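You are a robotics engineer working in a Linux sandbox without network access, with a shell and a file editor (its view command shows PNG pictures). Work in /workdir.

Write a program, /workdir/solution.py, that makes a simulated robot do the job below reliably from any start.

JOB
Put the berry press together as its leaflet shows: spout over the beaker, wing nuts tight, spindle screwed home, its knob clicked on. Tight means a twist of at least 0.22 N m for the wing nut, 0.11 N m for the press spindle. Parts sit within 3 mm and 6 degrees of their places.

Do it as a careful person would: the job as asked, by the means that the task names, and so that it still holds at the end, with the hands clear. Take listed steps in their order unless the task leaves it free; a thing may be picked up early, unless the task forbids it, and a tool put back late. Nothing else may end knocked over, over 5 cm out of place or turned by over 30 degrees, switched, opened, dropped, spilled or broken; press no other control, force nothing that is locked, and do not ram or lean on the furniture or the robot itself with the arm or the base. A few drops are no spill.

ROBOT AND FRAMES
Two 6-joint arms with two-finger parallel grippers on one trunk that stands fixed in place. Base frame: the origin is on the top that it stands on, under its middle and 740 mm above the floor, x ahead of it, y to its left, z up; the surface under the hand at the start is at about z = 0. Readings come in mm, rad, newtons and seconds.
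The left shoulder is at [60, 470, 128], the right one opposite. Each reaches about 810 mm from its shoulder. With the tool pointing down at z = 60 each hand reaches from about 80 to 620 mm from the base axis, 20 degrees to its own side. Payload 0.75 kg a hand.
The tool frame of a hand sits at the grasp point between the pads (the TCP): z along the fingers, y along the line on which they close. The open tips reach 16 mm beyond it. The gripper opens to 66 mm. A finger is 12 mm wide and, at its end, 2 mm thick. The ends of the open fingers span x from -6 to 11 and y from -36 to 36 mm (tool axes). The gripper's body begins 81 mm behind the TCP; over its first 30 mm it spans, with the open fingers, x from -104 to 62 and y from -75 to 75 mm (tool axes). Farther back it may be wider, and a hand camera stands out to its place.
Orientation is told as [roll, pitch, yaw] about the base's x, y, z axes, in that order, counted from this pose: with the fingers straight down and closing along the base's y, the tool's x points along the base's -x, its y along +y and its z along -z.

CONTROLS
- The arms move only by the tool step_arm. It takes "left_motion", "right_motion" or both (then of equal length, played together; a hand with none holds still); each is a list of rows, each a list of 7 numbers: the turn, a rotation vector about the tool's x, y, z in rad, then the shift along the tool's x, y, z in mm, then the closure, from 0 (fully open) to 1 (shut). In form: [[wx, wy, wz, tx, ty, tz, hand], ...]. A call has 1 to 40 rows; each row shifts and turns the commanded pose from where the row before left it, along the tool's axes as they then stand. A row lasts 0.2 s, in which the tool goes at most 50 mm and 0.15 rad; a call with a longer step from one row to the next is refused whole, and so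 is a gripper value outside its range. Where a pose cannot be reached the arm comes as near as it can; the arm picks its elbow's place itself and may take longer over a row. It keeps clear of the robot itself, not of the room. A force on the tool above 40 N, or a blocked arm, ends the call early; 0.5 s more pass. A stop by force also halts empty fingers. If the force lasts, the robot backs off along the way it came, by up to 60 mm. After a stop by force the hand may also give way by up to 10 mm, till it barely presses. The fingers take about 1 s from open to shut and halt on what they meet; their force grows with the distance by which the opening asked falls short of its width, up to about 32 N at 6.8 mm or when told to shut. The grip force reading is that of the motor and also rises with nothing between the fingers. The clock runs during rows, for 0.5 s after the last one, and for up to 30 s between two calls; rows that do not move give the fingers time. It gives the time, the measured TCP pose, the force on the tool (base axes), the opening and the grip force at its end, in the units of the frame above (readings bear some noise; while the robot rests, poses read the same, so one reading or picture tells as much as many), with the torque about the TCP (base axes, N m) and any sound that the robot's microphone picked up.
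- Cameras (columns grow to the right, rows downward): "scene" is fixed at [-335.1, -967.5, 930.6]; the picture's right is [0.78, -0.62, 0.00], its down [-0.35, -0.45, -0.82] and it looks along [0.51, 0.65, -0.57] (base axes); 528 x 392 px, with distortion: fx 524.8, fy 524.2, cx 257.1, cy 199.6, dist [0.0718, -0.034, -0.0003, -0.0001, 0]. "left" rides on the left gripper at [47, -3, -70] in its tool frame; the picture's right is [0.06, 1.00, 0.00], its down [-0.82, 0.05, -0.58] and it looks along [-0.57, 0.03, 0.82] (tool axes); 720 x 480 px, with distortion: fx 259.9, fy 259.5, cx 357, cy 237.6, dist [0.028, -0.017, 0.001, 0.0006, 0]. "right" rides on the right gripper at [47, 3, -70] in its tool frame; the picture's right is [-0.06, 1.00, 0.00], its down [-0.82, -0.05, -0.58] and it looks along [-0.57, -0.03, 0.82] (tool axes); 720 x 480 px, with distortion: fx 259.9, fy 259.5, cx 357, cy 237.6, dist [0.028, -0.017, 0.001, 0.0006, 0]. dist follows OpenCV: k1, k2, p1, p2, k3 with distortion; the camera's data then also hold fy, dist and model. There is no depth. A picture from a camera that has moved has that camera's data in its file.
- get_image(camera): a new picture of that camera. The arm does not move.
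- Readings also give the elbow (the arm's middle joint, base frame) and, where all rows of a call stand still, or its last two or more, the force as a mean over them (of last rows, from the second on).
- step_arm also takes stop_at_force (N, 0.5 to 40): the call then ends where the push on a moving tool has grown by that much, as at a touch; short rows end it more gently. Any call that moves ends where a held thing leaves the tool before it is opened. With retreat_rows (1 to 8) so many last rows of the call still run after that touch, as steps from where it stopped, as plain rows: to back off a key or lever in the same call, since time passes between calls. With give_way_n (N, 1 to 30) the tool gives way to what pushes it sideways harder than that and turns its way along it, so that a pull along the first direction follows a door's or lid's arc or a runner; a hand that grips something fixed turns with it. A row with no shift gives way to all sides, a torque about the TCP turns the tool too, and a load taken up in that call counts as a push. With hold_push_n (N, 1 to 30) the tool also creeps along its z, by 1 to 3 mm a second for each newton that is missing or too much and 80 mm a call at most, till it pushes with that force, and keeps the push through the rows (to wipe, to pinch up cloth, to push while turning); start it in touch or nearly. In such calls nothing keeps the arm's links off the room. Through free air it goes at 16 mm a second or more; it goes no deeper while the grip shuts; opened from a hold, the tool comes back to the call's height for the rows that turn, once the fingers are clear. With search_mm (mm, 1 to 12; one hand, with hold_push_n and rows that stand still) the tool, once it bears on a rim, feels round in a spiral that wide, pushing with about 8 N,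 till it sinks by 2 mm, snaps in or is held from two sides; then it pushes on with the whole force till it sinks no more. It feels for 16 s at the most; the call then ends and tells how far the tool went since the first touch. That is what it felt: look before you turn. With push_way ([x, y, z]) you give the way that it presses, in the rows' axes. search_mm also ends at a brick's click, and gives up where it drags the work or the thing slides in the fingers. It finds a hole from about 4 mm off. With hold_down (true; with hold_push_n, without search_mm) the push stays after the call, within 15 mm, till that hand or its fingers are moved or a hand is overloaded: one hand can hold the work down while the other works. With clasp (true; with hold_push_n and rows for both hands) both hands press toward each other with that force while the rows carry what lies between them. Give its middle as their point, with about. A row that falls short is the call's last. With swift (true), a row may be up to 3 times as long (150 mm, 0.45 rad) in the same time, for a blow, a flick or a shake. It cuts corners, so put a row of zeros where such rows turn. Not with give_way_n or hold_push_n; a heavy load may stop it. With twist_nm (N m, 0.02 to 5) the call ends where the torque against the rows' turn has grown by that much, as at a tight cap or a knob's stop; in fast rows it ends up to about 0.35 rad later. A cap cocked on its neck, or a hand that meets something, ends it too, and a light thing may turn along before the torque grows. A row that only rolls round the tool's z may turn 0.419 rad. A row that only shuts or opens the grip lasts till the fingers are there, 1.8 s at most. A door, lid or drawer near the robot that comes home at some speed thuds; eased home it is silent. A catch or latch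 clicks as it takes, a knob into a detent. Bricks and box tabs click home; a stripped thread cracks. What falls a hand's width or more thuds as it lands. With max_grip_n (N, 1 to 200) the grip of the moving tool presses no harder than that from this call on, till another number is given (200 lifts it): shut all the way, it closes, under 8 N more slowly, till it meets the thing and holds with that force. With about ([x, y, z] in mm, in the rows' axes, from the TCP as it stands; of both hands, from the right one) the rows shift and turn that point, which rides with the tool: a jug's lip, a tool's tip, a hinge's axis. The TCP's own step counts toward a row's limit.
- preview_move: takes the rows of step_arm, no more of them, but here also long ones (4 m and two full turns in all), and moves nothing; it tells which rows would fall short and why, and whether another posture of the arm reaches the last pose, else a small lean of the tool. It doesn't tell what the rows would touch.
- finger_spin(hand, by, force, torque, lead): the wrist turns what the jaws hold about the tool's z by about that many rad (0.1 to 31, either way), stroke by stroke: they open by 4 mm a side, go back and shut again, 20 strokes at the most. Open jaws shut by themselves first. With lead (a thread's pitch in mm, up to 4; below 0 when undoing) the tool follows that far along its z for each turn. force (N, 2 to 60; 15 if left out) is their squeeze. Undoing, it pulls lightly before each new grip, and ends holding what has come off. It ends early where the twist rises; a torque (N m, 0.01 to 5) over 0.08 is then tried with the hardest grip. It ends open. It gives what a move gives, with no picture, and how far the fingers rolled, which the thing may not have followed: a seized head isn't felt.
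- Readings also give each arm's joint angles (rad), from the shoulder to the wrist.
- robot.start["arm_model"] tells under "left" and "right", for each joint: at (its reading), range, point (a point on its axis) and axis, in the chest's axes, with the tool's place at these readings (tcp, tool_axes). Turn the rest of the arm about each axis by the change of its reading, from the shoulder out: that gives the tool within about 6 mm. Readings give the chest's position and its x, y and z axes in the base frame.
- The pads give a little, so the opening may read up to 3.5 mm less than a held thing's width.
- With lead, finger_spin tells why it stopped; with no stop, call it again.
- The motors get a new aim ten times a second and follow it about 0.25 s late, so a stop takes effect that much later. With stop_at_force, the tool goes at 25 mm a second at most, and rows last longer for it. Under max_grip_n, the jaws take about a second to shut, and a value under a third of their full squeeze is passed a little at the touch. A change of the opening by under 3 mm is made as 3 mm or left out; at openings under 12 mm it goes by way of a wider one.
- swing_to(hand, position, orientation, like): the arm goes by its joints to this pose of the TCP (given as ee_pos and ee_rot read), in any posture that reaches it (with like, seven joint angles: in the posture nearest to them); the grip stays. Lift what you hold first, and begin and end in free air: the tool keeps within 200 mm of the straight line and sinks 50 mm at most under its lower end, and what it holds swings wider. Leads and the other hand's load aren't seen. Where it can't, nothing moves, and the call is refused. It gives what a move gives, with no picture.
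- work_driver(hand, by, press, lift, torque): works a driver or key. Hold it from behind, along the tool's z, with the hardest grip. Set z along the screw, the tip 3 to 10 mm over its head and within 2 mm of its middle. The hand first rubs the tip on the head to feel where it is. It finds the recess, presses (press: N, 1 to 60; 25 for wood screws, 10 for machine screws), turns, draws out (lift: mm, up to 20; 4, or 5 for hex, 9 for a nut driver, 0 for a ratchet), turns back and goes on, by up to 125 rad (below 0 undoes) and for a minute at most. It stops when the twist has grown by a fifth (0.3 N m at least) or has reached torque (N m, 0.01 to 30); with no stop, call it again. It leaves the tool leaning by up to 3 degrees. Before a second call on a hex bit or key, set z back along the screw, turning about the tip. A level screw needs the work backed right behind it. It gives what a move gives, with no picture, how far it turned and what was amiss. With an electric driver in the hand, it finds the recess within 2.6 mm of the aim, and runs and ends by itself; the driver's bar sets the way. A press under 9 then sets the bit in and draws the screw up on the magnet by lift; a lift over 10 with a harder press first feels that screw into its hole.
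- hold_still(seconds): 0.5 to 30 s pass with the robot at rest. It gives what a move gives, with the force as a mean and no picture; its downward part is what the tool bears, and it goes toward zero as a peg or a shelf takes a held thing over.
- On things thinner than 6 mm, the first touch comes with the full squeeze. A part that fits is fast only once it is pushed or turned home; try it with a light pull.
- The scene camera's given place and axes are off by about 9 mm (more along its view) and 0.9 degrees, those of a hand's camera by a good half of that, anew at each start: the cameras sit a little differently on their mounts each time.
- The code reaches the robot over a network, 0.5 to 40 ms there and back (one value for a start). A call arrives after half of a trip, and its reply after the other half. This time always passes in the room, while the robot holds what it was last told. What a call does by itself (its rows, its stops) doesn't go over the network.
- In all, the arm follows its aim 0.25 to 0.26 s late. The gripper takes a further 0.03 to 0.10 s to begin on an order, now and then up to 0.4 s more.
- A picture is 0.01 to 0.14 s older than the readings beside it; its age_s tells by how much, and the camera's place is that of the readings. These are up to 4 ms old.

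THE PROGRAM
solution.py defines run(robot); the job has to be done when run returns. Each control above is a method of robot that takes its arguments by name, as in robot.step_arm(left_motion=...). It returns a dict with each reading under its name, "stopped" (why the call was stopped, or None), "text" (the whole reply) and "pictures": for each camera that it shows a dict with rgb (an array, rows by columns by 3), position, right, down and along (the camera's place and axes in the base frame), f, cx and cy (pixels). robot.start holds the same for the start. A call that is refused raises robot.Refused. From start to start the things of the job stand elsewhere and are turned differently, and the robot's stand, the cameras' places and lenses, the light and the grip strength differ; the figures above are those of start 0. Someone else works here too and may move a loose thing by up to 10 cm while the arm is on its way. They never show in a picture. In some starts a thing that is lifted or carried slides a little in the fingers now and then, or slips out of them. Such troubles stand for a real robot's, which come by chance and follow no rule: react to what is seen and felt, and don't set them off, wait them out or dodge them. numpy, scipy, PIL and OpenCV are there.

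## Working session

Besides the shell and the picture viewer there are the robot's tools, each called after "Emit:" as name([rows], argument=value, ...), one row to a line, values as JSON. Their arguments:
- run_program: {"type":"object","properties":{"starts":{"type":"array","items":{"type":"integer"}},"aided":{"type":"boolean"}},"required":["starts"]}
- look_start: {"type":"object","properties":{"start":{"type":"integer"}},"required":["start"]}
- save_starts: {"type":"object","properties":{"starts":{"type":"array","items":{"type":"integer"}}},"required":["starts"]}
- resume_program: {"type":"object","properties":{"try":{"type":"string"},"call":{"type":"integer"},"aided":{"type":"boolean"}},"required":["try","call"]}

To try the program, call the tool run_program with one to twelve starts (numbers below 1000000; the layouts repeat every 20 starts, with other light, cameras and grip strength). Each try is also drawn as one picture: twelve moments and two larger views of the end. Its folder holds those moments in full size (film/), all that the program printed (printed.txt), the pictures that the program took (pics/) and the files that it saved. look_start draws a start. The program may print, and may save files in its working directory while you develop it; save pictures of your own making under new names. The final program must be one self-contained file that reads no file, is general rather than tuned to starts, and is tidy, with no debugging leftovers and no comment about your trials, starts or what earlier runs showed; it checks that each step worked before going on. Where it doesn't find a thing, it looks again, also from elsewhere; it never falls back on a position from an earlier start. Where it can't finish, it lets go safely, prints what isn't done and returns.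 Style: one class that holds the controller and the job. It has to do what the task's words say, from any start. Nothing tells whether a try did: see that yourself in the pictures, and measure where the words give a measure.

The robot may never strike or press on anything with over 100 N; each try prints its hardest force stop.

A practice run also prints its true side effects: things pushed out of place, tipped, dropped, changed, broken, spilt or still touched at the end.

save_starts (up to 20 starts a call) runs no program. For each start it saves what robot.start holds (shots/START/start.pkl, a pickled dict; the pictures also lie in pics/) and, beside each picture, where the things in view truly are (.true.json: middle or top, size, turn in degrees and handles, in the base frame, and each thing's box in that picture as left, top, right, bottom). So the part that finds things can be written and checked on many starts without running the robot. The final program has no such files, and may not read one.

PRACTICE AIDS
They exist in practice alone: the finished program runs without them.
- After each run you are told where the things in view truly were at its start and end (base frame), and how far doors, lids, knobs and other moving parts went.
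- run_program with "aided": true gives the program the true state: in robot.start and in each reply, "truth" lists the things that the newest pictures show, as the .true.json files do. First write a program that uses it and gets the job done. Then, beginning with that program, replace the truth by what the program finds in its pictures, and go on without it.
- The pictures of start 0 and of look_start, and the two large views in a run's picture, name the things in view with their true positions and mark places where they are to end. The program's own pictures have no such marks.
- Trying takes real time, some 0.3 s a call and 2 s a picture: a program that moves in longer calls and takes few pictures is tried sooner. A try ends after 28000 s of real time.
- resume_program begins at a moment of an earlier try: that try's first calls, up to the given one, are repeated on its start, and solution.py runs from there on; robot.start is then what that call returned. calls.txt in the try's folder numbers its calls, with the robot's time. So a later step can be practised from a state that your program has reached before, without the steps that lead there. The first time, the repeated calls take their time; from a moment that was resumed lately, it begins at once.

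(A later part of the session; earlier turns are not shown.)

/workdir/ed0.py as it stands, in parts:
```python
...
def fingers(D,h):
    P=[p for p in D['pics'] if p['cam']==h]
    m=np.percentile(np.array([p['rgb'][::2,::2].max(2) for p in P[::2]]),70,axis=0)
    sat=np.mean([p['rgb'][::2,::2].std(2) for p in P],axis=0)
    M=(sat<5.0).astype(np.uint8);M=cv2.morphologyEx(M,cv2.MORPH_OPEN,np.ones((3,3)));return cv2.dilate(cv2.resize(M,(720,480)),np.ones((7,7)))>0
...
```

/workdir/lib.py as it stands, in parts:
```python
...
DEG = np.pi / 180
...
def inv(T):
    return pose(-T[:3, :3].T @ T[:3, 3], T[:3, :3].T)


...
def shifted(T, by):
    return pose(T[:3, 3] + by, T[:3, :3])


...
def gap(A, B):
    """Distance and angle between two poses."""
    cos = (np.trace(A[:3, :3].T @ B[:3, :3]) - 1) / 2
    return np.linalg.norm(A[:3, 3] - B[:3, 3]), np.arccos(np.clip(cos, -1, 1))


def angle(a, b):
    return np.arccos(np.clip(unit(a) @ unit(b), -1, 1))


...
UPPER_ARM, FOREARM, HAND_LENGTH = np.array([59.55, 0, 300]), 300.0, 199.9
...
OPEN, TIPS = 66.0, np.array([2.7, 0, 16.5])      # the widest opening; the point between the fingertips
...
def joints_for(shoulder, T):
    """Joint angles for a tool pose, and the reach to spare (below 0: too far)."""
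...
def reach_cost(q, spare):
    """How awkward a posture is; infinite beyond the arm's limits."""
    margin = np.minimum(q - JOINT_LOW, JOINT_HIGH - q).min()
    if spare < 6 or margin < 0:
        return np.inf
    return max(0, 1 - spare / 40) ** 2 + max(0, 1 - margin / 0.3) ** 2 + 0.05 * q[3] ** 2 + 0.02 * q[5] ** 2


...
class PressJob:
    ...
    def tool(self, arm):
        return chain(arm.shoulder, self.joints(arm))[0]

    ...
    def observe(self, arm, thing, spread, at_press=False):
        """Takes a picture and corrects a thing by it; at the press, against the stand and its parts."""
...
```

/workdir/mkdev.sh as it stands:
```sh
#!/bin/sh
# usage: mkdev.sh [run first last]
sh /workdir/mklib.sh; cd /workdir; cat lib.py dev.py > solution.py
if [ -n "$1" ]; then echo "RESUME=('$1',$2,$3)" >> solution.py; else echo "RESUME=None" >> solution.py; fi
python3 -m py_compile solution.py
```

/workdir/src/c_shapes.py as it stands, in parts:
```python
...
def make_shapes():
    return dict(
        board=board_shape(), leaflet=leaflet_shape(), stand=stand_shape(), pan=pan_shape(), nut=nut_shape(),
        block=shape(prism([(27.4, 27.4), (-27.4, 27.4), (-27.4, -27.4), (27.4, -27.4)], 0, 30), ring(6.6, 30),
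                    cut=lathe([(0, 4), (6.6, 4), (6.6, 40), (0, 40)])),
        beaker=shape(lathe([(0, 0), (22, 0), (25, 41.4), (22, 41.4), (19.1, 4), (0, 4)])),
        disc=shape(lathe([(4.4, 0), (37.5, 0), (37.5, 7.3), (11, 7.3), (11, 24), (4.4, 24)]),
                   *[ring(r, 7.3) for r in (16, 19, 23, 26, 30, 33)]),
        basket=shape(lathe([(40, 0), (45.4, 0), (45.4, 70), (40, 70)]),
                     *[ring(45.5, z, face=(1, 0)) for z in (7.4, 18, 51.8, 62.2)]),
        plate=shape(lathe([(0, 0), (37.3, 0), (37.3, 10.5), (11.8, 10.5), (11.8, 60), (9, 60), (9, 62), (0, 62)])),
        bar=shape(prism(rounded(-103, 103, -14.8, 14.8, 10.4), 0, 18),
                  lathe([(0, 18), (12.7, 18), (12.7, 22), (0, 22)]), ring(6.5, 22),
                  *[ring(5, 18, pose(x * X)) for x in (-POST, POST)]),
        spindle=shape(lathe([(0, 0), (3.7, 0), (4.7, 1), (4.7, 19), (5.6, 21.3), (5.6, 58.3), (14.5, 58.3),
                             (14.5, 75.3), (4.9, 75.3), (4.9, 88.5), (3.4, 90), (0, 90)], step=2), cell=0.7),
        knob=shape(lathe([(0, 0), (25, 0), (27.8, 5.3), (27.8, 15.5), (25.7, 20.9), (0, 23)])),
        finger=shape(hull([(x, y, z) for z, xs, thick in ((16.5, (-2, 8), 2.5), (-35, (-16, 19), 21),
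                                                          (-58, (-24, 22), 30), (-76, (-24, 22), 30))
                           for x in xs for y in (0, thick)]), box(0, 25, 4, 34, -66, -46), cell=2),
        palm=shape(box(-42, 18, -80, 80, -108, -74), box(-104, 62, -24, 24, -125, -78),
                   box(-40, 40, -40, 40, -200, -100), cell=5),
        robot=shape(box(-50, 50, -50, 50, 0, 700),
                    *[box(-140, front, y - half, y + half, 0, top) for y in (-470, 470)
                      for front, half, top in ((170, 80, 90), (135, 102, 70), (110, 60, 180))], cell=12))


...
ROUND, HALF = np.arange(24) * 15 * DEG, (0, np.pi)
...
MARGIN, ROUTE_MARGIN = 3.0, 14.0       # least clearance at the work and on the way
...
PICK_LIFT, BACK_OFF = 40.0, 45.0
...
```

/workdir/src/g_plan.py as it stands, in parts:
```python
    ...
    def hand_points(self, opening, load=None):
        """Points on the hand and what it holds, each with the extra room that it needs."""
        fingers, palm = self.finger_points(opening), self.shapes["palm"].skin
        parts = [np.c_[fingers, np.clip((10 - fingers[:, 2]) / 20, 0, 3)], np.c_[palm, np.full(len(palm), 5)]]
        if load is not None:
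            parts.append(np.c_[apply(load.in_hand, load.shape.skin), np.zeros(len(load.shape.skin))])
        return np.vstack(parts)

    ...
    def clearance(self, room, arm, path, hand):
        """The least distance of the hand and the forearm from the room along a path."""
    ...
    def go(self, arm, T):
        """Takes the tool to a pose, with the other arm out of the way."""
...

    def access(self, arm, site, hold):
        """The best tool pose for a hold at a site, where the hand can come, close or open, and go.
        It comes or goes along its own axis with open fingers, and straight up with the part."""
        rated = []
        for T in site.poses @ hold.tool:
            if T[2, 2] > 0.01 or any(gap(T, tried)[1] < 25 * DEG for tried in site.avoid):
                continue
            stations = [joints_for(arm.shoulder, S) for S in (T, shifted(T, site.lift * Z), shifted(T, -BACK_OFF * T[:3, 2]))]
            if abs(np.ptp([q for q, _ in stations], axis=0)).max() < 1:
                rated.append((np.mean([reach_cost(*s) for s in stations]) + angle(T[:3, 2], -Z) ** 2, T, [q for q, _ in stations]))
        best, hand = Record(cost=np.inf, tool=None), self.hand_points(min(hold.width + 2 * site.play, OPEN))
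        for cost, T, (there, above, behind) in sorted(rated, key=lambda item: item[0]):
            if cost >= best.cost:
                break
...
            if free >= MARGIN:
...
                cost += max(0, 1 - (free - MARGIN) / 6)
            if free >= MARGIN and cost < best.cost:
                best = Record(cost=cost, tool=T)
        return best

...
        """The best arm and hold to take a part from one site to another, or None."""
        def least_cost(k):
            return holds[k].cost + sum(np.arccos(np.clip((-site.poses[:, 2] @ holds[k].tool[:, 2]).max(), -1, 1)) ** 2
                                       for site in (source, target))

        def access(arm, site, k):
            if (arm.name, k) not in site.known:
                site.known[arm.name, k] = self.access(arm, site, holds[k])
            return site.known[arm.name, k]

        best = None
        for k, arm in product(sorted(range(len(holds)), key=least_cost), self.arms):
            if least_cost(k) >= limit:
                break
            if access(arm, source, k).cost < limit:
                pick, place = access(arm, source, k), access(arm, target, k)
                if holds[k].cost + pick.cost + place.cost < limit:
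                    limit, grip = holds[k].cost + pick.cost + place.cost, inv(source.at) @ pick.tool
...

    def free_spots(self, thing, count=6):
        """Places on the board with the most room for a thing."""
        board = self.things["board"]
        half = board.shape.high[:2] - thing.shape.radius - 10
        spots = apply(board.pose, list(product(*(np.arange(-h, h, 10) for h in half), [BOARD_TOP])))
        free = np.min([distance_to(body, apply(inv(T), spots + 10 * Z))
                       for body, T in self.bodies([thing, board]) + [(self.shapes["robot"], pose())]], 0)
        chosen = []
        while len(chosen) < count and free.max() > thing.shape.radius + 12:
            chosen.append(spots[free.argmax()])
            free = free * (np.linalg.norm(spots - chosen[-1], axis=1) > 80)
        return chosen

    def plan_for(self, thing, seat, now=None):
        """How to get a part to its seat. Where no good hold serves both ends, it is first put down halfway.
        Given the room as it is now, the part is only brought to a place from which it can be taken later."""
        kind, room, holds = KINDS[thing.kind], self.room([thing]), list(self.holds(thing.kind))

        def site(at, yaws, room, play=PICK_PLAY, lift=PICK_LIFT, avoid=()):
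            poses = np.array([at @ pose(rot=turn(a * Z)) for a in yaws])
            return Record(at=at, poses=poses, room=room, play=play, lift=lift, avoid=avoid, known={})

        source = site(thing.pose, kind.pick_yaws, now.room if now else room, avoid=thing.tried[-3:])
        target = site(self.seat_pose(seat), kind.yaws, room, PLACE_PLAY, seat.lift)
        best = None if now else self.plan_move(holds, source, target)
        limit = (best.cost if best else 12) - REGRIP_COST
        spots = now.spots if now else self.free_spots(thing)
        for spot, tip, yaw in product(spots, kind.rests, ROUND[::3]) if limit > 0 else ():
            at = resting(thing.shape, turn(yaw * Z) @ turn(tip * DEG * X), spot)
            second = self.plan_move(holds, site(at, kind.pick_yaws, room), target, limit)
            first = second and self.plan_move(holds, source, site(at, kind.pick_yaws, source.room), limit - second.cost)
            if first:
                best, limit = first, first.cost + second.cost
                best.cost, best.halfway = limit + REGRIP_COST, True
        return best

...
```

```bash
cd /workdir && python3 - <<'E'
def sub(f,a,b,n=1):
    s=open(f).read();assert a in s,(f,a);open(f,'w').write(s.replace(a,b,n))
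C='src/c_shapes.py';G='src/g_plan.py';J='src/j_job.py'
sub(G,'np.clip((10 - fingers[:, 2]) / 20, 0, 3)], np.c_[palm, np.full(len(palm), 5)]]','np.clip((10 - fingers[:, 2]) / 40, 0, 1)], np.c_[palm, np.ones(len(palm))]]')
sub(G,'cost += max(0, 1 - (free - MARGIN) / 6)','cost += 2 * max(0, 1 - (free - MARGIN) / 9) ** 2')
s=open(G).read()
a=s.index('    def access(');b=s.index('    def free_spots(')
s=s[:a]+'''    def access(self, arm, site, hold):
        """The best tool pose for a hold at a site, where the hand can come, close or open, and go.
        It comes or goes along its own axis with open fingers, and straight up with the part."""
        if (arm.name, id(hold)) in site.known:
            return site.known[arm.name, id(hold)]
        best = site.known[arm.name, id(hold)] = Record(cost=np.inf, tool=None)
        rated = []
        for T in site.poses @ hold.tool:
            if T[2, 2] > 0.01 or np.linalg.norm(T[:3, 3] - HAND_LENGTH * T[:3, 2] - arm.shoulder) > 600:
                continue
            stations = [joints_for(arm.shoulder, S) for S in (T, shifted(T, site.lift * Z), shifted(T, -BACK_OFF * T[:3, 2]))]
            cost = np.mean([reach_cost(*station) for station in stations]) + angle(T[:3, 2], -Z) ** 2
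            if abs(np.ptp([q for q, _ in stations], axis=0)).max() < 1 and all(gap(T, S)[1] > 25 * DEG for S in site.avoid):
                rated.append((cost, T, [q for q, _ in stations]))
        hand = self.hand_points(min(hold.width + 2 * site.play, OPEN))
        for cost, T, (there, above, behind) in sorted(rated, key=lambda item: item[0]):
            if cost >= best.cost:
                break
            free = self.clearance(site.room, arm, [there], hand)
            if free >= MARGIN:
                free = min(free, self.clearance(site.room, arm, [above, behind, (there + above) / 2, (there + behind) / 2], hand))
            cost += 2 * max(0, 1 - (free - MARGIN) / 9) ** 2
            if free >= MARGIN and cost < best.cost:
                best.cost, best.tool = cost, T
        return best

    def plan_move(self, holds, source, target, limit=np.inf):
        """The best arm and hold to take a part from one site to another, or None."""
        def least_cost(hold):
            return hold.cost + sum(np.arccos(np.clip((-site.poses[:, 2] @ hold.tool[:, 2]).max(), -1, 1)) ** 2
                                   for site in (source, target))

        best = None
        for hold, arm in product(sorted(holds, key=least_cost), self.arms):
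            if least_cost(hold) >= limit:
                break
            first, second = sorted((source, target), key=lambda site: -len(site.known))
            if self.access(arm, first, hold).cost + hold.cost < limit:
                pick, place = self.access(arm, source, hold), self.access(arm, target, hold)
                if hold.cost + pick.cost + place.cost < limit:
                    limit, grip = hold.cost + pick.cost + place.cost, inv(source.at) @ pick.tool
                    best = Record(arm=arm, width=hold.width, cost=limit, grip=grip, end=place.tool @ inv(grip), halfway=False)
        return best

'''.replace("            first, second = sorted((source, target), key=lambda site: -len(site.known))\n            if self.access(arm, first, hold)","            if self.access(arm, max(source, target, key=lambda site: len(site.known)), hold)")+s[b:]
s=s.replace('''        spots = now.spots if now else self.free_spots(thing)
        for spot, tip, yaw in product(spots, kind.rests, ROUND[::3]) if limit > 0 else ():
''','''        easiest = limit > 0 and min(hold.cost + self.access(arm, source, hold).cost for hold, arm in product(holds, self.arms))
        for spot, tip, yaw in product(now.spots if now else self.free_spots(thing), kind.rests, ROUND[::3]):
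            if easiest >= limit:
                break
''').replace('target, limit)\n            first','target, limit - easiest)\n            first')
open(G,'w').write(s)
E
sh mkdev.sh; time python3 t30.py 0 7 11 8
```

```text
0 43s [20s] bea l0.2/14/15 pan l1.2/35/35 dis r0.6/25/25 bas r0.0/0/0 pla r0.0/5/5 bar r0.1/10/10 nut r2.7/9/80 **nut NONE** spi l1.1/35/45 kno r0.2/15/15
7 55s EARLY other nut r6.2/w11/41/40=>(168,-174,t90) [33s] bea l0.0/1/1 pan l0.0/5/5 dis l0.0/0/1 bas r0.0/5/5 pla r0.2/15/15 bar r0.3/20/20 nut l1.4/40/49 nut l2.9/18/70 spi l0.2/15/15 kno r0.5/25/25
11 54s [16s] bea l0.0/1/0 pan l0.0/5/5 dis l0.0/0/0 bas l0.3/19/20 pla r1.8/5/5 =>(417,-64,t0) l0.6/25/25 bar l0.3/15/15 nut l0.0/3/5 nut r3.7/27/25w =>(198,-65,t90) r1.4/40/50 spi l2.5/44/60 kno l0.8/36/35
8 35s [9s] bea l0.1/12/10 pan l0.0/5/5 dis l0.0/0/0 bas r0.2/15/15 pla r0.4/20/20 bar r0.6/20/25 nut r1.6/32/60 nut r1.6/41/50 spi l5.7/46/80 kno r0.8/29/30
real	1m50.917s
user	3m4.925s
sys	0m23.598s
```

```bash
cd /workdir && sed -i 's/box(-104, 62, -24, 24, -125, -78)/box(-104, 62, -24, 24, -125, -81)/; s/box(-42, 18, -80, 80, -108, -74)/box(-42, 18, -76, 76, -108, -75)/' src/c_shapes.py && sh mkdev.sh && time python3 t30.py 0 7
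```

```text
0 42s [19s] bea l0.2/14/15 pan l1.2/35/35 dis r0.6/25/25 bas r0.0/0/0 pla r0.0/5/5 bar r0.1/10/10 nut r2.7/9/80 **nut NONE** spi l1.1/35/45 kno r0.2/15/15
7 50s EARLY other nut r6.2/w11/41/40=>(168,-174,t90) [26s] bea l0.0/1/1 pan l0.0/5/5 dis l0.0/0/1 bas r0.0/5/5 pla r0.2/15/15 bar r0.3/20/20 nut l1.4/40/49 nut l2.7/28/60 spi l0.2/15/15 kno r0.5/25/25
real	0m56.731s
user	1m31.972s
sys	0m10.928s
```

Emit:
run_program(starts=[6,3,1,2], aided=true)

```text
start 6: the program ran to its end; ended at 1726 s after 645 calls; force stops 0; side effects: none; picture: runs/022_start6/film.png
truly, at the start (base frame, mm): press stand middle [322.0, 60.0, 109.0], turned -89.0 degrees; juice beaker middle [235.0, 398.0, 30.0], turned 84.0 degrees; juice pan middle [384.0, 256.0, 20.0], turned -89.0 degrees; drain disc middle [244.0, 222.0, 21.0], turned 12.0 degrees; stave basket middle [440.0, -119.0, 44.0], turned -175.0 degrees; pressing plate middle [434.0, -235.0, 40.0], turned -93.0 degrees; cross bar middle [344.0, -236.0, 20.0], turned -82.0 degrees; wing nut middle [193.0, -169.0, 17.0], turned -105.0 degrees; wing nut middle [252.0, -194.0, 17.0], turned -159.0 degrees; press spindle middle [185.0, 221.0, 19.0], turned 117.0 degrees; spindle knob middle [205.0, -259.0, 21.0], turned -63.0 degrees; berry press board middle [327.0, 61.0, 5.0], turned -89.0 degrees; spindle block middle [417.0, 374.0, 24.0], turned -89.0 degrees; berry press leaflet middle [595.0, 412.0, 133.0], turned -90.0 degrees
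truly, at the end (base frame, mm): press stand middle [322.0, 60.0, 109.0], turned -90.0 degrees; juice beaker middle [256.0, 59.0, 41.0], turned 98.0 degrees; juice pan middle [337.0, 61.0, 82.0], turned -89.0 degrees; drain disc middle [352.0, 61.0, 87.0], turned -40.0 degrees; stave basket middle [352.0, 60.0, 110.0], turned -143.0 degrees; pressing plate middle [352.0, 61.0, 130.0], turned -75.0 degrees; cross bar middle [352.0, 61.0, 185.0], turned 91.0 degrees; wing nut middle [351.0, 145.0, 203.0], turned 124.0 degrees; wing nut middle [352.0, -25.0, 203.0], turned -58.0 degrees; press spindle middle [352.0, 61.0, 209.0], turned 93.0 degrees; spindle knob middle [352.0, 61.0, 251.0], turned -20.0 degrees; spindle block middle [418.0, 374.0, 24.0], turned -89.0 degrees; berry press leaflet middle [595.0, 412.0, 133.0], turned -90.0 degrees
The spindle needs another try: the spindle is not where it was

start 3: the program ran to its end; ended at 1938 s after 745 calls; force stops 0; side effects: none; picture: runs/022_start3/film.png
truly, at the start (base frame, mm): press stand middle [275.0, 26.0, 109.0], turned -90.0 degrees; juice beaker middle [208.0, 386.0, 27.0], turned -98.0 degrees; juice pan middle [341.0, 221.0, 20.0], turned -90.0 degrees; drain disc middle [148.0, 197.0, 21.0], turned -179.0 degrees; stave basket middle [354.0, -159.0, 44.0], turned -90.0 degrees; pressing plate middle [440.0, -309.0, 38.0], turned -138.0 degrees; cross bar middle [257.0, -209.0, 20.0], turned -90.0 degrees; wing nut middle [139.0, -69.0, 17.0], turned 104.0 degrees; wing nut middle [184.0, -210.0, 17.0], turned 8.0 degrees; press spindle middle [302.0, 333.0, 21.0], turned 157.0 degrees; spindle knob middle [159.0, -266.0, 21.0], turned -7.0 degrees; berry press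 board middle [280.0, 26.0, 5.0], turned -90.0 degrees; spindle block middle [376.0, 338.0, 24.0], turned -90.0 degrees; berry press leaflet middle [559.0, 336.0, 133.0], turned -89.0 degrees
truly, at the end (base frame, mm): press stand middle [275.0, 26.0, 109.0], turned -90.0 degrees; juice beaker middle [209.0, 27.0, 41.0], turned -75.0 degrees; juice pan middle [290.0, 27.0, 82.0], turned -90.0 degrees; drain disc middle [304.0, 27.0, 87.0], turned -170.0 degrees; stave basket middle [305.0, 26.0, 110.0], turned 37.0 degrees; pressing plate middle [306.0, 27.0, 130.0], turned -100.0 degrees; cross bar middle [304.0, 25.0, 185.0], turned -90.0 degrees; wing nut middle [305.0, 111.0, 203.0], turned -57.0 degrees; wing nut middle [304.0, -59.0, 203.0], turned -173.0 degrees; press spindle middle [304.0, 25.0, 209.0], turned 150.0 degrees; spindle knob middle [304.0, 25.0, 251.0], turned 22.0 degrees; spindle block middle [376.0, 338.0, 24.0], turned -90.0 degrees; berry press leaflet middle [559.0, 336.0, 133.0], turned -89.0 degrees
The nut needs another try: the wing nut does not tighten
The spindle needs another try: the spindle does not sit in its place

start 1: the program ran to its end; ended at 2101 s after 863 calls; force stops 0; side effects: none; picture: runs/022_start1/film.png
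truly, at the start (base frame, mm): press stand middle [327.0, -14.0, 109.0], turned -88.0 degrees; juice beaker middle [259.0, 326.0, 30.0], turned 7.0 degrees; juice pan middle [385.0, 183.0, 20.0], turned -88.0 degrees; drain disc middle [209.0, 161.0, 21.0], turned 77.0 degrees; stave basket middle [414.0, -196.0, 44.0], turned -88.0 degrees; pressing plate middle [454.0, -325.0, 40.0], turned -111.0 degrees; cross bar middle [319.0, -250.0, 20.0], turned -88.0 degrees; wing nut middle [200.0, -145.0, 17.0], turned 97.0 degrees; wing nut middle [204.0, -239.0, 17.0], turned 118.0 degrees; press spindle middle [415.0, 301.0, 58.0], turned -88.0 degrees; spindle knob middle [238.0, -346.0, 21.0], turned -105.0 degrees; berry press board middle [332.0, -14.0, 5.0], turned -88.0 degrees; spindle block middle [415.0, 301.0, 24.0], turned -88.0 degrees; berry press leaflet middle [610.0, 280.0, 133.0], turned -90.0 degrees
truly, at the end (base frame, mm): press stand middle [327.0, -14.0, 109.0], turned -88.0 degrees; juice beaker middle [261.0, -17.0, 41.0], turned 40.0 degrees; juice pan middle [343.0, -14.0, 82.0], turned -89.0 degrees; drain disc middle [358.0, -14.0, 87.0], turned 97.0 degrees; stave basket middle [358.0, -13.0, 110.0], turned -73.0 degrees; pressing plate middle [358.0, -11.0, 130.0], turned -64.0 degrees; cross bar middle [358.0, -13.0, 185.0], turned 92.0 degrees; wing nut middle [360.0, -98.0, 203.0], turned 28.0 degrees; wing nut middle [354.0, 72.0, 203.0], turned 41.0 degrees; press spindle middle [358.0, -13.0, 208.0], turned -142.0 degrees; spindle knob middle [358.0, -13.0, 251.0], turned -155.0 degrees; spindle block middle [416.0, 301.0, 24.0], turned -88.0 degrees; berry press leaflet middle [610.0, 280.0, 133.0], turned -90.0 degrees
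The disc needs another try: the disc does not sit in its place
The bar needs another try: the right arm was stopped: stopped in row 7 (right hand): the held thing left the tool; the commanded pose is now the measured one
The bar needs another try: the bar does not go onto its seat
The bar needs another try: the bar does not go onto its seat
The nut needs another try: the left arm was stopped: it fell short of its aim

start 2: the program ran to its end; ended at 1160 s after 462 calls; force stops 0; side effects: none; picture: runs/022_start2/film.png
truly, at the start (base frame, mm): press stand middle [235.0, -65.0, 107.0], turned 2.0 degrees; juice beaker middle [172.0, 334.0, 26.0], turned 138.0 degrees; juice pan middle [381.0, 171.0, 20.0], turned -88.0 degrees; drain disc middle [194.0, 101.0, 21.0], turned 104.0 degrees; stave basket middle [409.0, -208.0, 44.0], turned -88.0 degrees; pressing plate middle [454.0, -312.0, 40.0], turned 107.0 degrees; cross bar middle [322.0, -381.0, 20.0], turned -88.0 degrees; wing nut middle [272.0, -242.0, 17.0], turned 84.0 degrees; wing nut middle [274.0, -321.0, 17.0], turned 84.0 degrees; press spindle middle [327.0, 328.0, 19.0], turned 107.0 degrees; spindle knob middle [198.0, -357.0, 21.0], turned -146.0 degrees; spindle block middle [412.0, 289.0, 24.0], turned -88.0 degrees; berry press leaflet middle [607.0, 225.0, 133.0], turned -91.0 degrees
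truly, at the end (base frame, mm): press stand middle [232.0, -69.0, 107.0], turned 3.0 degrees; juice beaker middle [237.0, -134.0, 39.0], turned -36.0 degrees; juice pan middle [231.0, -54.0, 80.0], turned 4.0 degrees; drain disc middle [230.0, -39.0, 85.0], turned 142.0 degrees; stave basket middle [231.0, -39.0, 108.0], turned -78.0 degrees; pressing plate middle [231.0, -39.0, 128.0], turned 153.0 degrees; cross bar middle [229.0, -38.0, 183.0], turned -177.0 degrees; wing nut middle [90.0, -9.0, 8.0], turned -82.0 degrees; wing nut middle [143.0, -44.0, 199.0], turned 135.0 degrees; press spindle middle [326.0, 328.0, 19.0], turned 107.0 degrees; spindle knob middle [197.0, -358.0, 21.0], turned -146.0 degrees; spindle block middle [411.0, 289.0, 24.0], turned -88.0 degrees
The pan needs another try: the pan is not where it was
The nut needs another try: the nut has slipped in the fingers
The nut needs another try: the right arm was stopped: it fell short of its aim
The nut needs another try: no grip takes the nut to its seat
The nut needs another try: no grip takes the nut to its seat
The nut needs another try: no grip takes the nut to its seat
The nut needs another try: no grip takes the nut to its seat
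The nut needs another try: no grip takes the nut to its seat
The nut needs another try: no grip takes the nut to its seat
The nut needs another try: no grip takes the nut to its seat
Stopped, as the nut could not be fitted. Not done: nut, spindle, knob
```

```bash
cd /workdir; grep -v "^find" runs/022_start6/log.txt | awk '/== state 3/,0' | cut -c1-175 | sed 's/offset<//; s/height_on_stand<//' | head -150
```

```text
== state 3 basket call 114 real 524
plan right cost 0.29 w 5.4 pick lean 20 place lean 20 halfway False
118 t250 r take basket sc 0.54/508 w21.6 at [ 441.9 -121.7   42.4] tilt 0.1 err [ 1.9 -2.7 -1.6] tilt 0 0.9s
120 t252 r take basket sc 0.47/556 w21.6 at [ 442.1 -121.4   42.6] tilt 0.2 err [ 2.1 -2.4 -1.4] tilt 0 1.1s
124 t258 r take basket sc 0.45/516 w6.2 at [ 438.3 -122.2   80. ] tilt 0.3 err [ 1.3 -2.2 -1. ] tilt 0 slid 1.9mm 3.1deg 1.1s
126 t267 r put basket sc 0.46/517 w6.2 off [-1.3  1.7 40. ] tilt 0.4 yaw 104 | st 0.62/170 err [ 1.7 -0.2  1.7] tilt 0 slid 1.9mm 3.9deg 1.4s
128 t269 r put basket sc 0.45/516 w6.2 off [ 0.4 -0.1  9.5] tilt 0.3 yaw 106 | st 0.60/204 err [1.1 0.1 1.2] tilt 0 slid 1.6mm 2.7deg 1.7s
130 t272 r enters basket sc 0.40/483 w6.2 off [ 0.6 -0.5  0.9] tilt 0.4 yaw 104 | st 0.58/220 err [1.1 0.7 0.6] tilt 0 slid 1.7mm 3.3deg 1.1s
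132 t274 r put basket sc 0.40/485 w6.2 off [ 0.5 -0.1  0.5] tilt 0.1 yaw 107 | st 0.59/213 err [1.1 0.9 1.2] tilt 0 slid 1.8mm 1.0deg 1.3s
135 t278 r confirm_seat basket sc 0.50/484 w15.1 off [ 0.6 -0.2  0.1] tilt 0.2 yaw 106 | st 0.62/259 err [1.2 0.9 0.7] tilt 0 1.3s
136 t278 r confirm_seat basket sc 0.50/486 w15.1 off [ 0.5 -0.1  0.1] tilt 0.1 yaw 106 | st 0.62/259 err [1.2 0.9 0.8] tilt 0 1.7s
== state 4 plate call 136 real 581
plan right cost 0.47 w 23.6 pick lean 25 place lean 25 halfway False
139 t290 r take plate sc 0.53/250 w39.2 at [ 436.  -236.8   37.8] tilt 0.6 err [ 2.  -1.8 -2.2] tilt 0 1.0s
141 t292 r take plate sc 0.55/296 w39.2 at [ 435.1 -237.6   38.7] tilt 0.7 err [ 1.1 -2.6 -1.3] tilt 0 1.1s
145 t298 r take plate sc 0.51/291 w22.7 at [ 437.  -237.7   78.9] tilt 0.6 err [ 3.  -1.7 -1.1] tilt 0 slid 1.5mm 5.3deg 1.1s
147 t305 r put plate sc 0.54/290 w22.7 off [ 0.8  1.5 61. ] tilt 0.4 yaw 123 | st 0.71/100 err [0.7 0.8 1.5] tilt 0 slid 1.3mm 7.9deg 1.0s
149 t307 r put plate sc 0.53/289 w22.7 off [-0.6  0.1 49.9] tilt 0.1 yaw 120 | st 0.72/119 err [0.3 1.2 1.4] tilt 1 slid 1.3mm 8.0deg 1.3s
151 t309 r enters plate sc 0.55/296 w22.7 off [ 0.3 -0.6 41.4] tilt 0.2 yaw 120 | st 0.69/145 err [1.  0.5 1.9] tilt 1 slid 1.3mm 7.7deg 1.2s
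153 t313 r put plate sc 0.52/177 w22.7 off [-0.7  0.8  0.3] tilt 0.8 yaw 118 | st 0.67/131 err [0.6 1.  0.8] tilt 0 slid 1.0mm 6.5deg 1.4s
156 t317 r confirm_seat plate sc 0.55/154 w33.5 off [-0.8  0.7  0.6] tilt 0.9 yaw 118 | st 0.61/258 err [1.3 0.4 1. ] tilt 0 1.3s
157 t317 r confirm_seat plate sc 0.48/153 w33.5 off [-1.2  1.   0.2] tilt 0.1 yaw 119 | st 0.61/258 err [0.5 1.  0.7] tilt 0 1.7s
== state 5 bar call 157 real 634
plan right cost 0.82 w 29.6 pick lean 30 place lean 30 halfway False
160 t330 r take bar sc 0.83/276 w45.6 at [ 345.2 -238.    19.3] tilt 0.3 err [ 1.2 -2.  -0.7] tilt 0 0.9s
162 t332 r take bar sc 0.82/312 w45.6 at [ 345.3 -238.3   19.1] tilt 0.1 err [ 1.3 -2.3 -0.9] tilt 0 1.1s
166 t338 r take bar sc 0.80/289 w29.7 at [ 344.4 -238.8   56.3] tilt 0.5 err [ 1.4 -1.8 -0.7] tilt 0 slid 1.1mm 0.3deg 0.9s
169 t351 r put bar sc 0.75/289 w29.7 off [-0.4 -0.5 45.4] tilt 0.6 yaw 0 | st 0.61/111 err [0.6 0.6 0.9] tilt 1 slid 1.5mm 0.4deg 1.5s
171 t353 r put bar sc 0.73/290 w29.7 off [ 0.6 -0.5 32. ] tilt 0.7 yaw -0 | st 0.64/123 err [0.5 0.6 1.5] tilt 1 slid 1.5mm 0.2deg 1.4s
173 t356 r enters bar sc 0.73/289 w29.7 off [-0.   0.1 26.2] tilt 0.1 yaw 0 | st 0.63/126 err [1.  0.1 1.7] tilt 0 slid 1.4mm 0.2deg 1.4s
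175 t359 r put bar sc 0.72/284 w29.7 off [-0.7  0.7  1.1] tilt 0.3 yaw 0 | st 0.65/145 err [0.3 0.6 1.6] tilt 0 slid 1.5mm 0.4deg 1.3s
178 t363 r confirm_seat bar sc 0.78/273 w39.7 off [-0.6  0.3  0.5] tilt 0.4 yaw 0 | st 0.65/172 err [0.3 0.4 1. ] tilt 0 1.5s
179 t363 r confirm_seat bar sc 0.78/274 w39.7 off [-0.7  0.4  0.3] tilt 0.0 yaw 0 | st 0.66/171 err [0.2 0.4 0.8] tilt 0 1.9s
== state 6 nut call 179 real 702
plan right cost 1.36 w 39.4 pick lean 37 place lean 50 halfway False
183 t388 r take nut sc 0.60/92 w55.9 at [ 194.7 -172.    15.7] tilt 89.1 err [ 1.7 -3.  -1.3] tilt 90 0.8s
185 t391 r take nut sc 0.61/114 w55.9 at [ 194.7 -172.    15.7] tilt 89.4 err [ 1.7 -3.  -1.3] tilt 90 0.8s
189 t397 r take nut sc 0.62/123 w38.9 at [ 195.3 -174.3   55.5] tilt 93.4 err [ 1.3 -3.3 -1.5] tilt 90 slid 1.1mm 3.6deg 0.9s
192 t410 r put nut sc 0.63/125 w38.9 off [ 1.7  0.5 24.8] tilt 1.8 yaw -120 | st 0.58/29 err [ 2.1 -0.7  2.6] tilt 4 slid 1.6mm 2.2deg 1.0s
194 t412 r put nut sc 0.63/124 w38.9 off [-0.5 -0.1 12.1] tilt 1.0 yaw -119 | st 0.62/32 err [ 1.6 -0.4  1.9] tilt 2 slid 1.2mm 1.3deg 1.2s
196 t414 r enters nut sc 0.64/123 w38.9 off [-0.4  0.6 10.3] tilt 0.8 yaw -119 | st 0.59/31 err [ 1.7 -0.8  2.1] tilt 1 slid 1.2mm 1.8deg 1.1s
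199 t421 r enters nut sc 0.67/90 w38.9 off [-0.1  0.2  4.2] tilt 8.1 yaw -120 | st 0.56/22 err [ 0.5 -0.3  1. ] tilt 7 slid 1.1mm 9.9deg 1.1s
201 t424 r put nut sc 0.67/92 w38.9 off [ 0.4 -0.5  0.9] tilt 3.5 yaw -120 | st 0.56/22 err [0.6 0.3 1.7] tilt 0 slid 1.3mm 13.8deg 1.1s
204 t429 r confirm_seat nut sc 0.67/94 w49.7 off [ 1.  -1.   1.4] tilt 2.1 yaw -121 | st 0.59/26 err [ 1.5 -0.4  2.2] tilt 0 1.2s
205 t429 r confirm_seat nut sc 0.67/95 w49.7 off [ 0.2 -0.5  1.1] tilt 0.0 yaw -121 | st 0.58/26 err [ 1.  -0.1  1.9] tilt 0 1.5s
209 t442 l tighten_nut nut sc 0.64/94 w50.2 off [-0.4 -0.4  2.1] tilt 0.1 yaw -121 | st 0.51/297 err [ 0.5 -0.   2.9] tilt 0 1.5s
   twist 0.1 False -18->134 w 24.3 tz -0.04 err [0.3 2.7 1.5]
216 t467 l tighten_nut nut sc 0.56/114 w50.0 off [-0.  -0.2  1.5] tilt 0.5 yaw -39 | st 0.60/117 err [0.7 0.  2.4] tilt 0 1.2s
   twist 0.1 False -100->134 w 24.0 tz -0.08 err [-1.7 -1.6 -1.2]
223 t494 l tighten_nut nut sc 0.60/122 w49.7 off [ 0.2 -0.3  1.1] tilt 0.5 yaw -49 | st 0.60/118 err [ 0.9 -1.1  3. ] tilt 0 1.2s
   twist 0.1 False -90->134 w 24.6 tz -0.03 err [0.3 2.3 1.8]
230 t518 l tighten_nut nut sc 0.58/124 w49.7 off [ 0.1 -0.3  0.3] tilt 0.5 yaw -41 | st 0.59/115 err [ 0.8 -1.1  2.1] tilt 0 1.2s
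   twist 0.1 False -98->135 w 24.3 tz -0.06 err [-0.8 -0.8 -0. ]
237 t544 l tighten_nut nut sc 0.60/122 w50.2 off [ 0.2 -0.2 -0.8] tilt 0.6 yaw -49 | st 0.59/123 err [ 0.8 -1.   2. ] tilt 0 1.2s
   twist 0.1 False -90->134 w 23.2 tz -0.04 err [-0.8  2.3  3.4]
244 t569 l tighten_nut nut sc 0.58/122 w50.2 off [ 0.2 -0.3 -1.4] tilt 0.5 yaw -41 | st 0.58/123 err [ 0.9 -1.1  1.4] tilt 0 1.2s
   twist 0.1 False -98->134 w 24.0 tz -0.04 err [-0.9 -1.7 -0.5]
251 t595 l tighten_nut nut sc 0.62/124 w50.0 off [ 0.4 -0.3 -2.1] tilt 0.6 yaw -52 | st 0.61/125 err [ 1.1 -1.1  1.8] tilt 0 1.2s
   twist 0.1 False -88->134 w 23.2 tz -0.09 err [-0.6  2.8  2.7]
258 t619 l tighten_nut nut sc 0.60/122 w50.2 off [ 0.3 -0.3 -2.4] tilt 0.5 yaw -41 | st 0.63/126 err [ 1.  -1.1  2.4] tilt 0 1.2s
   twist 0.1 False -98->134 w 23.2 tz 0.01 err [1.7 1.7 0.8]
265 t644 l tighten_nut nut sc 0.60/121 w50.2 off [ 0.4 -0.3 -3.1] tilt 0.5 yaw -47 | st 0.64/123 err [ 1.  -1.1  1.7] tilt 0 1.5s
   twist 0.1 False -92->134 w 23.5 tz -0.03 err [0.2 2.5 1.7]
272 t671 l tighten_nut nut sc 0.61/123 w50.2 off [ 0.3 -0.3 -3.5] tilt 0.5 yaw -41 | st 0.60/126 err [ 0.9 -1.1  2.3] tilt 0 1.3s
   twist 0.1 False -98->135 w 23.2 tz -0.04 err [1.2 1.9 0.1]
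279 t695 l tighten_nut nut sc 0.62/122 w50.0 off [ 0.5 -0.4 -3.8] tilt 0.5 yaw -47 | st 0.61/125 err [ 1.1 -1.2  3.1] tilt 0 1.3s
   twist 0.1 False -92->134 w 24.0 tz -0.05 err [ 1.4  3.1 -2.3]
286 t720 l tighten_nut nut sc 0.60/127 w50.0 off [ 0.6 -0.4 -4.2] tilt 0.5 yaw -44 | st 0.61/126 err [ 1.2 -1.3  2.7] tilt 0 1.2s
   twist 0.1 False -95->135 w 23.8 tz -0.04 err [-0.   1.5  0.8]
293 t745 l tighten_nut nut sc 0.60/122 w50.5 off [ 0.6 -0.4 -4.7] tilt 0.5 yaw -44 | st 0.59/126 err [ 1.2 -1.3  3.1] tilt 0 1.2s
  # 296 ['stopped in row 23 (left hand): the torque grew by the amount asked; the commanded pose is now the measured one']
   twist 0.1 True -95->35 w 24.0 tz -0.00 err [-2.3  0.5 -0.2]
   twist 0.31 False 35->62 w 24.8 tz -0.67 err [-0.5 -1.5  4.2]
300 t774 l tighten_nut nut sc 0.60/122 w49.7 off [-0.  -0.1 -6. ] tilt 0.3 yaw 35 | st 0.56/315 err [-0.4 -0.9  1.9] tilt 0 1.7s
  # 303 ['stopped in row 19 (left hand): the torque grew by the amount asked; the commanded pose is now the measured one']
   twist 0.1 True 5->61 w 25.1 tz 0.04 err [-1.7 -2.3  3.8]
  # 304 ['stopped in row 5 (left hand): the torque grew by the amount asked; the commanded pose is now the measured one']
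   twist 0.31 True 61->61 w 25.1 tz -0.01 err [-1.5 -1.9  3.8]
307 t788 l tighten_nut nut sc 0.55/123 w50.2 off [-0.4 -0.1 -5.6] tilt 0.3 yaw 34 | st 0.53/368 err [-0.7 -1.   2.3] tilt 0 1.5s
== state 7 nut call 308 real 1390
plan left cost 1.31 w 39.4 pick lean 37 place lean 50 halfway False
311 t801 l take other nut sc 0.64/105 w55.1 at [ 256.3 -195.3   16.7] tilt 88.8 err [ 3.3 -1.3 -0.3] tilt 90 1.0s
313 t804 l take other nut sc 0.60/133 w55.1 at [ 255.8 -195.    16.7] tilt 89.7 err [ 2.8 -1.  -0.3] tilt 90 1.0s
319 t812 l take other nut sc 0.55/138 w38.9 at [ 256.4 -195.    61.3] tilt 89.5 err [ 3.4  0.  -0.7] tilt 90 slid 1.0mm 0.6deg 0.9s
322 t824 l put other nut sc 0.67/135 w38.9 off [ 1.2  0.2 31.5] tilt 1.7 yaw 60 | st 0.66/154 err [ 0.9  1.  -0.4] tilt 1 slid 1.2mm 1.2deg 1.4s
324 t827 l put other nut sc 0.66/135 w38.9 off [ 0.3  0.5 22.6] tilt 1.4 yaw 60 | st 0.69/148 err [ 1.   1.3 -0.3] tilt 1 slid 1.3mm 1.3deg 1.4s
326 t830 l enters other nut sc 0.62/135 w38.9 off [0.1 0.5 6. ] tilt 0.8 yaw 60 | st 0.65/150 err [ 0.9  1.3 -0.9] tilt 0 slid 1.4mm 1.6deg 1.3s
329 t838 l enters other nut sc 0.65/136 w38.9 off [ 0.8 -2.1  9.2] tilt 0.2 yaw 60 | st 0.70/135 err [0.7 1.9 0.3] tilt 1 slid 1.3mm 1.2deg 1.1s
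332 t846 l enters other nut sc 0.65/135 w38.9 off [ 0.9 -1.3  9.3] tilt 0.6 yaw 60 | st 0.71/136 err [0.7 1.7 0.4] tilt 0 slid 1.2mm 1.3deg 1.4s
334 t848 l put other nut sc 0.65/135 w38.9 off [-0.   1.2 21.3] tilt 0.9 yaw 60 | st 0.69/141 err [0.8 2.  0.4] tilt 1 slid 1.2mm 1.6deg 1.3s
336 t850 l put other nut sc 0.65/135 w38.9 off [-0.6 -0.6 16.4] tilt 0.1 yaw 60 | st 0.69/138 err [0.3 1.2 0.5] tilt 1 slid 1.3mm 1.4deg 1.3s
338 t853 l enters other nut sc 0.64/135 w38.9 off [-0.7 -0.8 10.5] tilt 0.6 yaw 60 | st 0.67/140 err [0.1 1.  0.6] tilt 0 slid 1.2mm 1.4deg 1.3s
341 t861 l enters other nut sc 0.64/136 w38.9 off [0.2 0.2 5.3] tilt 1.5 yaw 60 | st 0.67/144 err [-0.2  0.9  0.4] tilt 1 slid 1.4mm 2.5deg 1.4s
343 t863 l put other nut sc 0.62/131 w38.9 off [0.5 0.8 2.9] tilt 0.6 yaw 60 | st 0.65/148 err [ 0.5  1.7 -0. ] tilt 1 slid 1.6mm 1.6deg 1.4s
345 t866 l put other nut sc 0.63/133 w38.9 off [-0.4  0.   4.1] tilt 1.4 yaw 60 | st 0.67/148 err [0.3 0.7 0.2] tilt 0 slid 1.5mm 2.2deg 1.3s
347 t868 l put other nut sc 0.66/136 w38.9 off [ 0.8 -0.6 19.8] tilt 0.3 yaw 60 | st 0.68/145 err [-0.3  1.3  0.8] tilt 1 slid 1.4mm 2.0deg 1.4s
349 t870 l put other nut sc 0.64/136 w38.9 off [-0.7 -1.3 20.4] tilt 0.6 yaw 60 | st 0.67/138 err [0.2 1.4 0.4] tilt 0 slid 1.4mm 2.1deg 1.3s
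351 t872 l put other nut sc 0.64/137 w38.9 off [-0.2  1.5 11.1] tilt 0.2 yaw 60 | st 0.65/149 err [-0.4  1.3  0.2] tilt 1 slid 1.5mm 2.4deg 1.6s
353 t874 l put other nut sc 0.65/136 w38.9 off [ 1.2 -1.1 14.6] tilt 0.4 yaw 60 | st 0.65/141 err [0.2 0.8 0.7] tilt 1 slid 1.5mm 2.0deg 1.5s
355 t876 l put other nut sc 0.64/137 w38.9 off [-0.5 -0.8 15.6] tilt 0.5 yaw 60 | st 0.67/137 err [0.4 0.9 0.7] tilt 1 slid 1.6mm 2.3deg 1.4s
357 t879 l enters other nut sc 0.61/132 w38.9 off [-0.6  0.7  0.9] tilt 0.3 yaw 60 | st 0.63/159 err [-0.7  1.4  1. ] tilt 0 slid 1.3mm 2.5deg 1.5s
359 t881 l put other nut sc 0.61/132 w38.9 off [-0.6  0.9  1. ] tilt 0.3 yaw 60 | st 0.62/159 err [-0.8  1.6  1.1] tilt 0 slid 1.2mm 2.5deg 1.4s
362 t886 l confirm_seat other nut sc 0.70/99 w49.7 off [-0.4  1.2  1.5] tilt 2.2 yaw 60 | st 0.66/210 err [-0.9  1.8  1.6] tilt 0 1.5s
363 t886 l confirm_seat other nut sc 0.68/98 w49.7 off [-0.3  0.7  0.3] tilt 0.0 yaw 60 | st 0.66/210 err [-0.4  1.4  0.4] tilt 0 1.9s
367 t902 r tighten_nut other nut sc 0.63/99 w49.7 off [0.1 0.8 1.4] tilt 0.2 yaw 60 | st 0.68/295 err [0.  1.5 1.4] tilt 0 1.5s
   twist 0.1 False -95->134 w 25.1 tz -0.05 err [ 0.2 -2.9  3. ]
374 t929 r tighten_nut other nut sc 0.62/116 w50.2 off [0.6 1.  1.9] tilt 0.4 yaw 64 | st 0.66/289 err [0.5 1.6 2. ] tilt 0 1.5s
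   twist 0.1 False -99->134 w 23.2 tz -0.06 err [ 0.8 -0.2 -5.4]
381 t957 r tighten_nut other nut sc 0.61/103 w50.2 off [0.8 1.6 1.4] tilt 0.4 yaw 54 | st 0.68/271 err [0.6 2.1 2.5] tilt 0 1.4s
   twist 0.1 False -89->134 w 25.4 tz -0.02 err [-1.5 -1.8  4.1]
388 t984 r tighten_nut other nut sc 0.65/117 w50.2 off [1.  1.6 1.1] tilt 0.4 yaw 66 | st 0.68/303 err [0.8 2.1 2.2] tilt 0 1.5s
   twist 0.1 False -101->135 w 23.0 tz -0.02 err [ 1.7 -0.9 -4. ]
395 t1012 r tighten_nut other nut sc 0.62/102 w50.0 off [1.1 1.8 0.3] tilt 0.4 yaw 53 | st 0.66/292 err [0.9 2.2 2.4] tilt 0 1.4s
   twist 0.1 False -88->134 w 23.2 tz -0.08 err [-0.4 -2.3  4.9]
402 t1039 r tighten_nut other nut sc 0.63/119 w50.2 off [ 1.2  1.9 -0.1] tilt 0.4 yaw 63 | st 0.67/300 err [1.  2.4 3.1] tilt 0 1.2s
   twist 0.1 False -98->134 w 22.7 tz -0.04 err [-0.3  0.2 -6. ]
409 t1065 r tighten_nut other nut sc 0.64/104 w49.7 off [ 1.1  2.2 -0.5] tilt 0.4 yaw 56 | st 0.68/291 err [1.  2.6 2.7] tilt 0 1.6s
   twist 0.1 False -91->135 w 24.6 tz -0.00 err [ 2.3 -0.8  9.4]
416 t1092 r tighten_nut other nut sc 0.64/119 w49.7 off [ 1.   1.8 -1.4] tilt 0.3 yaw 101 | st 0.67/292 err [0.8 2.1 2.8] tilt 0 1.5s
   twist 0.1 False -136->134 w 24.8 tz -0.07 err [ 0.5 -1.5 -0.5]
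423 t1123 r tighten_nut other nut sc 0.60/121 w50.0 off [ 1.2  1.7 -2.1] tilt 0.3 yaw 61 | st 0.67/288 err [1.  2.  3.2] tilt 0 1.6s
   twist 0.1 False -96->134 w 25.1 tz -0.03 err [ 0.3 -2.3  3.1]
430 t1148 r tighten_nut other nut sc 0.64/117 w50.2 off [ 1.4  1.5 -2.6] tilt 0.3 yaw 63 | st 0.68/312 err [1.2 1.9 2.7] tilt 0 1.3s
   twist 0.1 False -97->135 w 22.4 tz -0.04 err [ 1.2 -1.2 -8.1]
437 t1176 r tighten_nut other nut sc 0.61/101 w50.5 off [ 1.3  1.8 -3.2] tilt 0.3 yaw 55 | st 0.68/309 err [2.  2.2 3. ] tilt 0 1.5s
   twist 0.1 False -90->135 w 24.3 tz -0.07 err [ 0.5 -2.7  3.2]
444 t1204 r tighten_nut other nut sc 0.60/117 w50.2 off [ 1.5  1.6 -3.3] tilt 0.3 yaw 62 | st 0.68/313 err [2.2 2.  2.9] tilt 0 1.4s
  # 447 ['stopped in row 40 (right hand): the torque grew by the amount asked; the commanded pose is now the measured one']
   twist 0.1 True -97->132 w 24.3 tz -0.05 err [ 0.5 -0.1 -2.5]
   twist 0.31 False 132->163 w 23.8 tz -0.01 err [-0.2 -1.2 16.6]
452 t1241 r tighten_nut other nut sc 0.61/101 w49.7 off [ 1.7  0.9 -4.8] tilt 0.2 yaw 61 | st 0.68/315 err [2.4 1.3 2.5] tilt 0 1.5s
  # 455 ['stopped in row 11 (right hand): the torque grew by the amount asked; the commanded pose is now the measured one']
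   twist 0.1 True -96->-37 w 25.4 tz -0.04 err [1.5 2.8 2.1]
   twist 0.31 False -37->-11 w 26.7 tz -0.78 err [1.8 2.2 4.4]
459 t1266 r tighten_nut other nut sc 0.58/109 w49.7 off [ 1.7  0.7 -5. ] tilt 0.3 yaw -146 | st 0.68/332 err [1.4 1.1 2.3] tilt 0 1.2s
  # 462 ['stopped in row 12 (right hand): the torque grew by the amount asked; the commanded pose is now the measured one']
   twist 0.1 True -69->-15 w 24.8 tz -0.13 err [2.7 2.1 1. ]
   twist 0.31 False -15->17 w 24.0 tz 0.01 err [ 1.6 -5.5  7.4]
466 t1287 r tighten_nut other nut sc 0.59/108 w50.2 off [ 1.6  0.1 -5.3] tilt 0.2 yaw -147 | st 0.65/393 err [1.3 0.7 2. ] tilt 0 1.5s
  # 469 ['stopped in row 11 (right hand): the torque grew by the amount asked; the commanded pose is now the measured one']
   twist 0.1 True -67->-18 w 24.3 tz -0.13 err [ 1.8  3.  -0.7]
  # 470 ['stopped in row 12 (right hand): the torque grew by the amount asked; the commanded pose is now the measured one']
   twist 0.31 True -18->-15 w 25.1 tz -0.21 err [ 1.   3.7 -1. ]
473 t1305 r tighten_nut other nut sc 0.56/114 w50.0 off [ 1.6  0.6 -5.1] tilt 0.2 yaw -148 | st 0.68/326 err [1.2 1.2 2.1] tilt 0 1.6s
== state 8 spindle call 474 real 2188
plan left cost 1.73 w 28.5 pick lean 40 place lean 60 halfway False
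478 t1329 l take spindle sc 0.45/144 w44.8 at [190.8 216.6  13.9] tilt 89.3 err [ 3.8 -2.4 -1.1] tilt 90 0.9s
!! The spindle needs another try: the spindle is not where it was
plan left cost 1.52 w 28.5 pick lean 45 place lean 45 halfway False
490 t1369 l take spindle sc 0.60/137 w44.8 at [189.7 217.3  15.3] tilt 89.8 err [ 2.7 -1.7  0.3] tilt 90 0.8s
```

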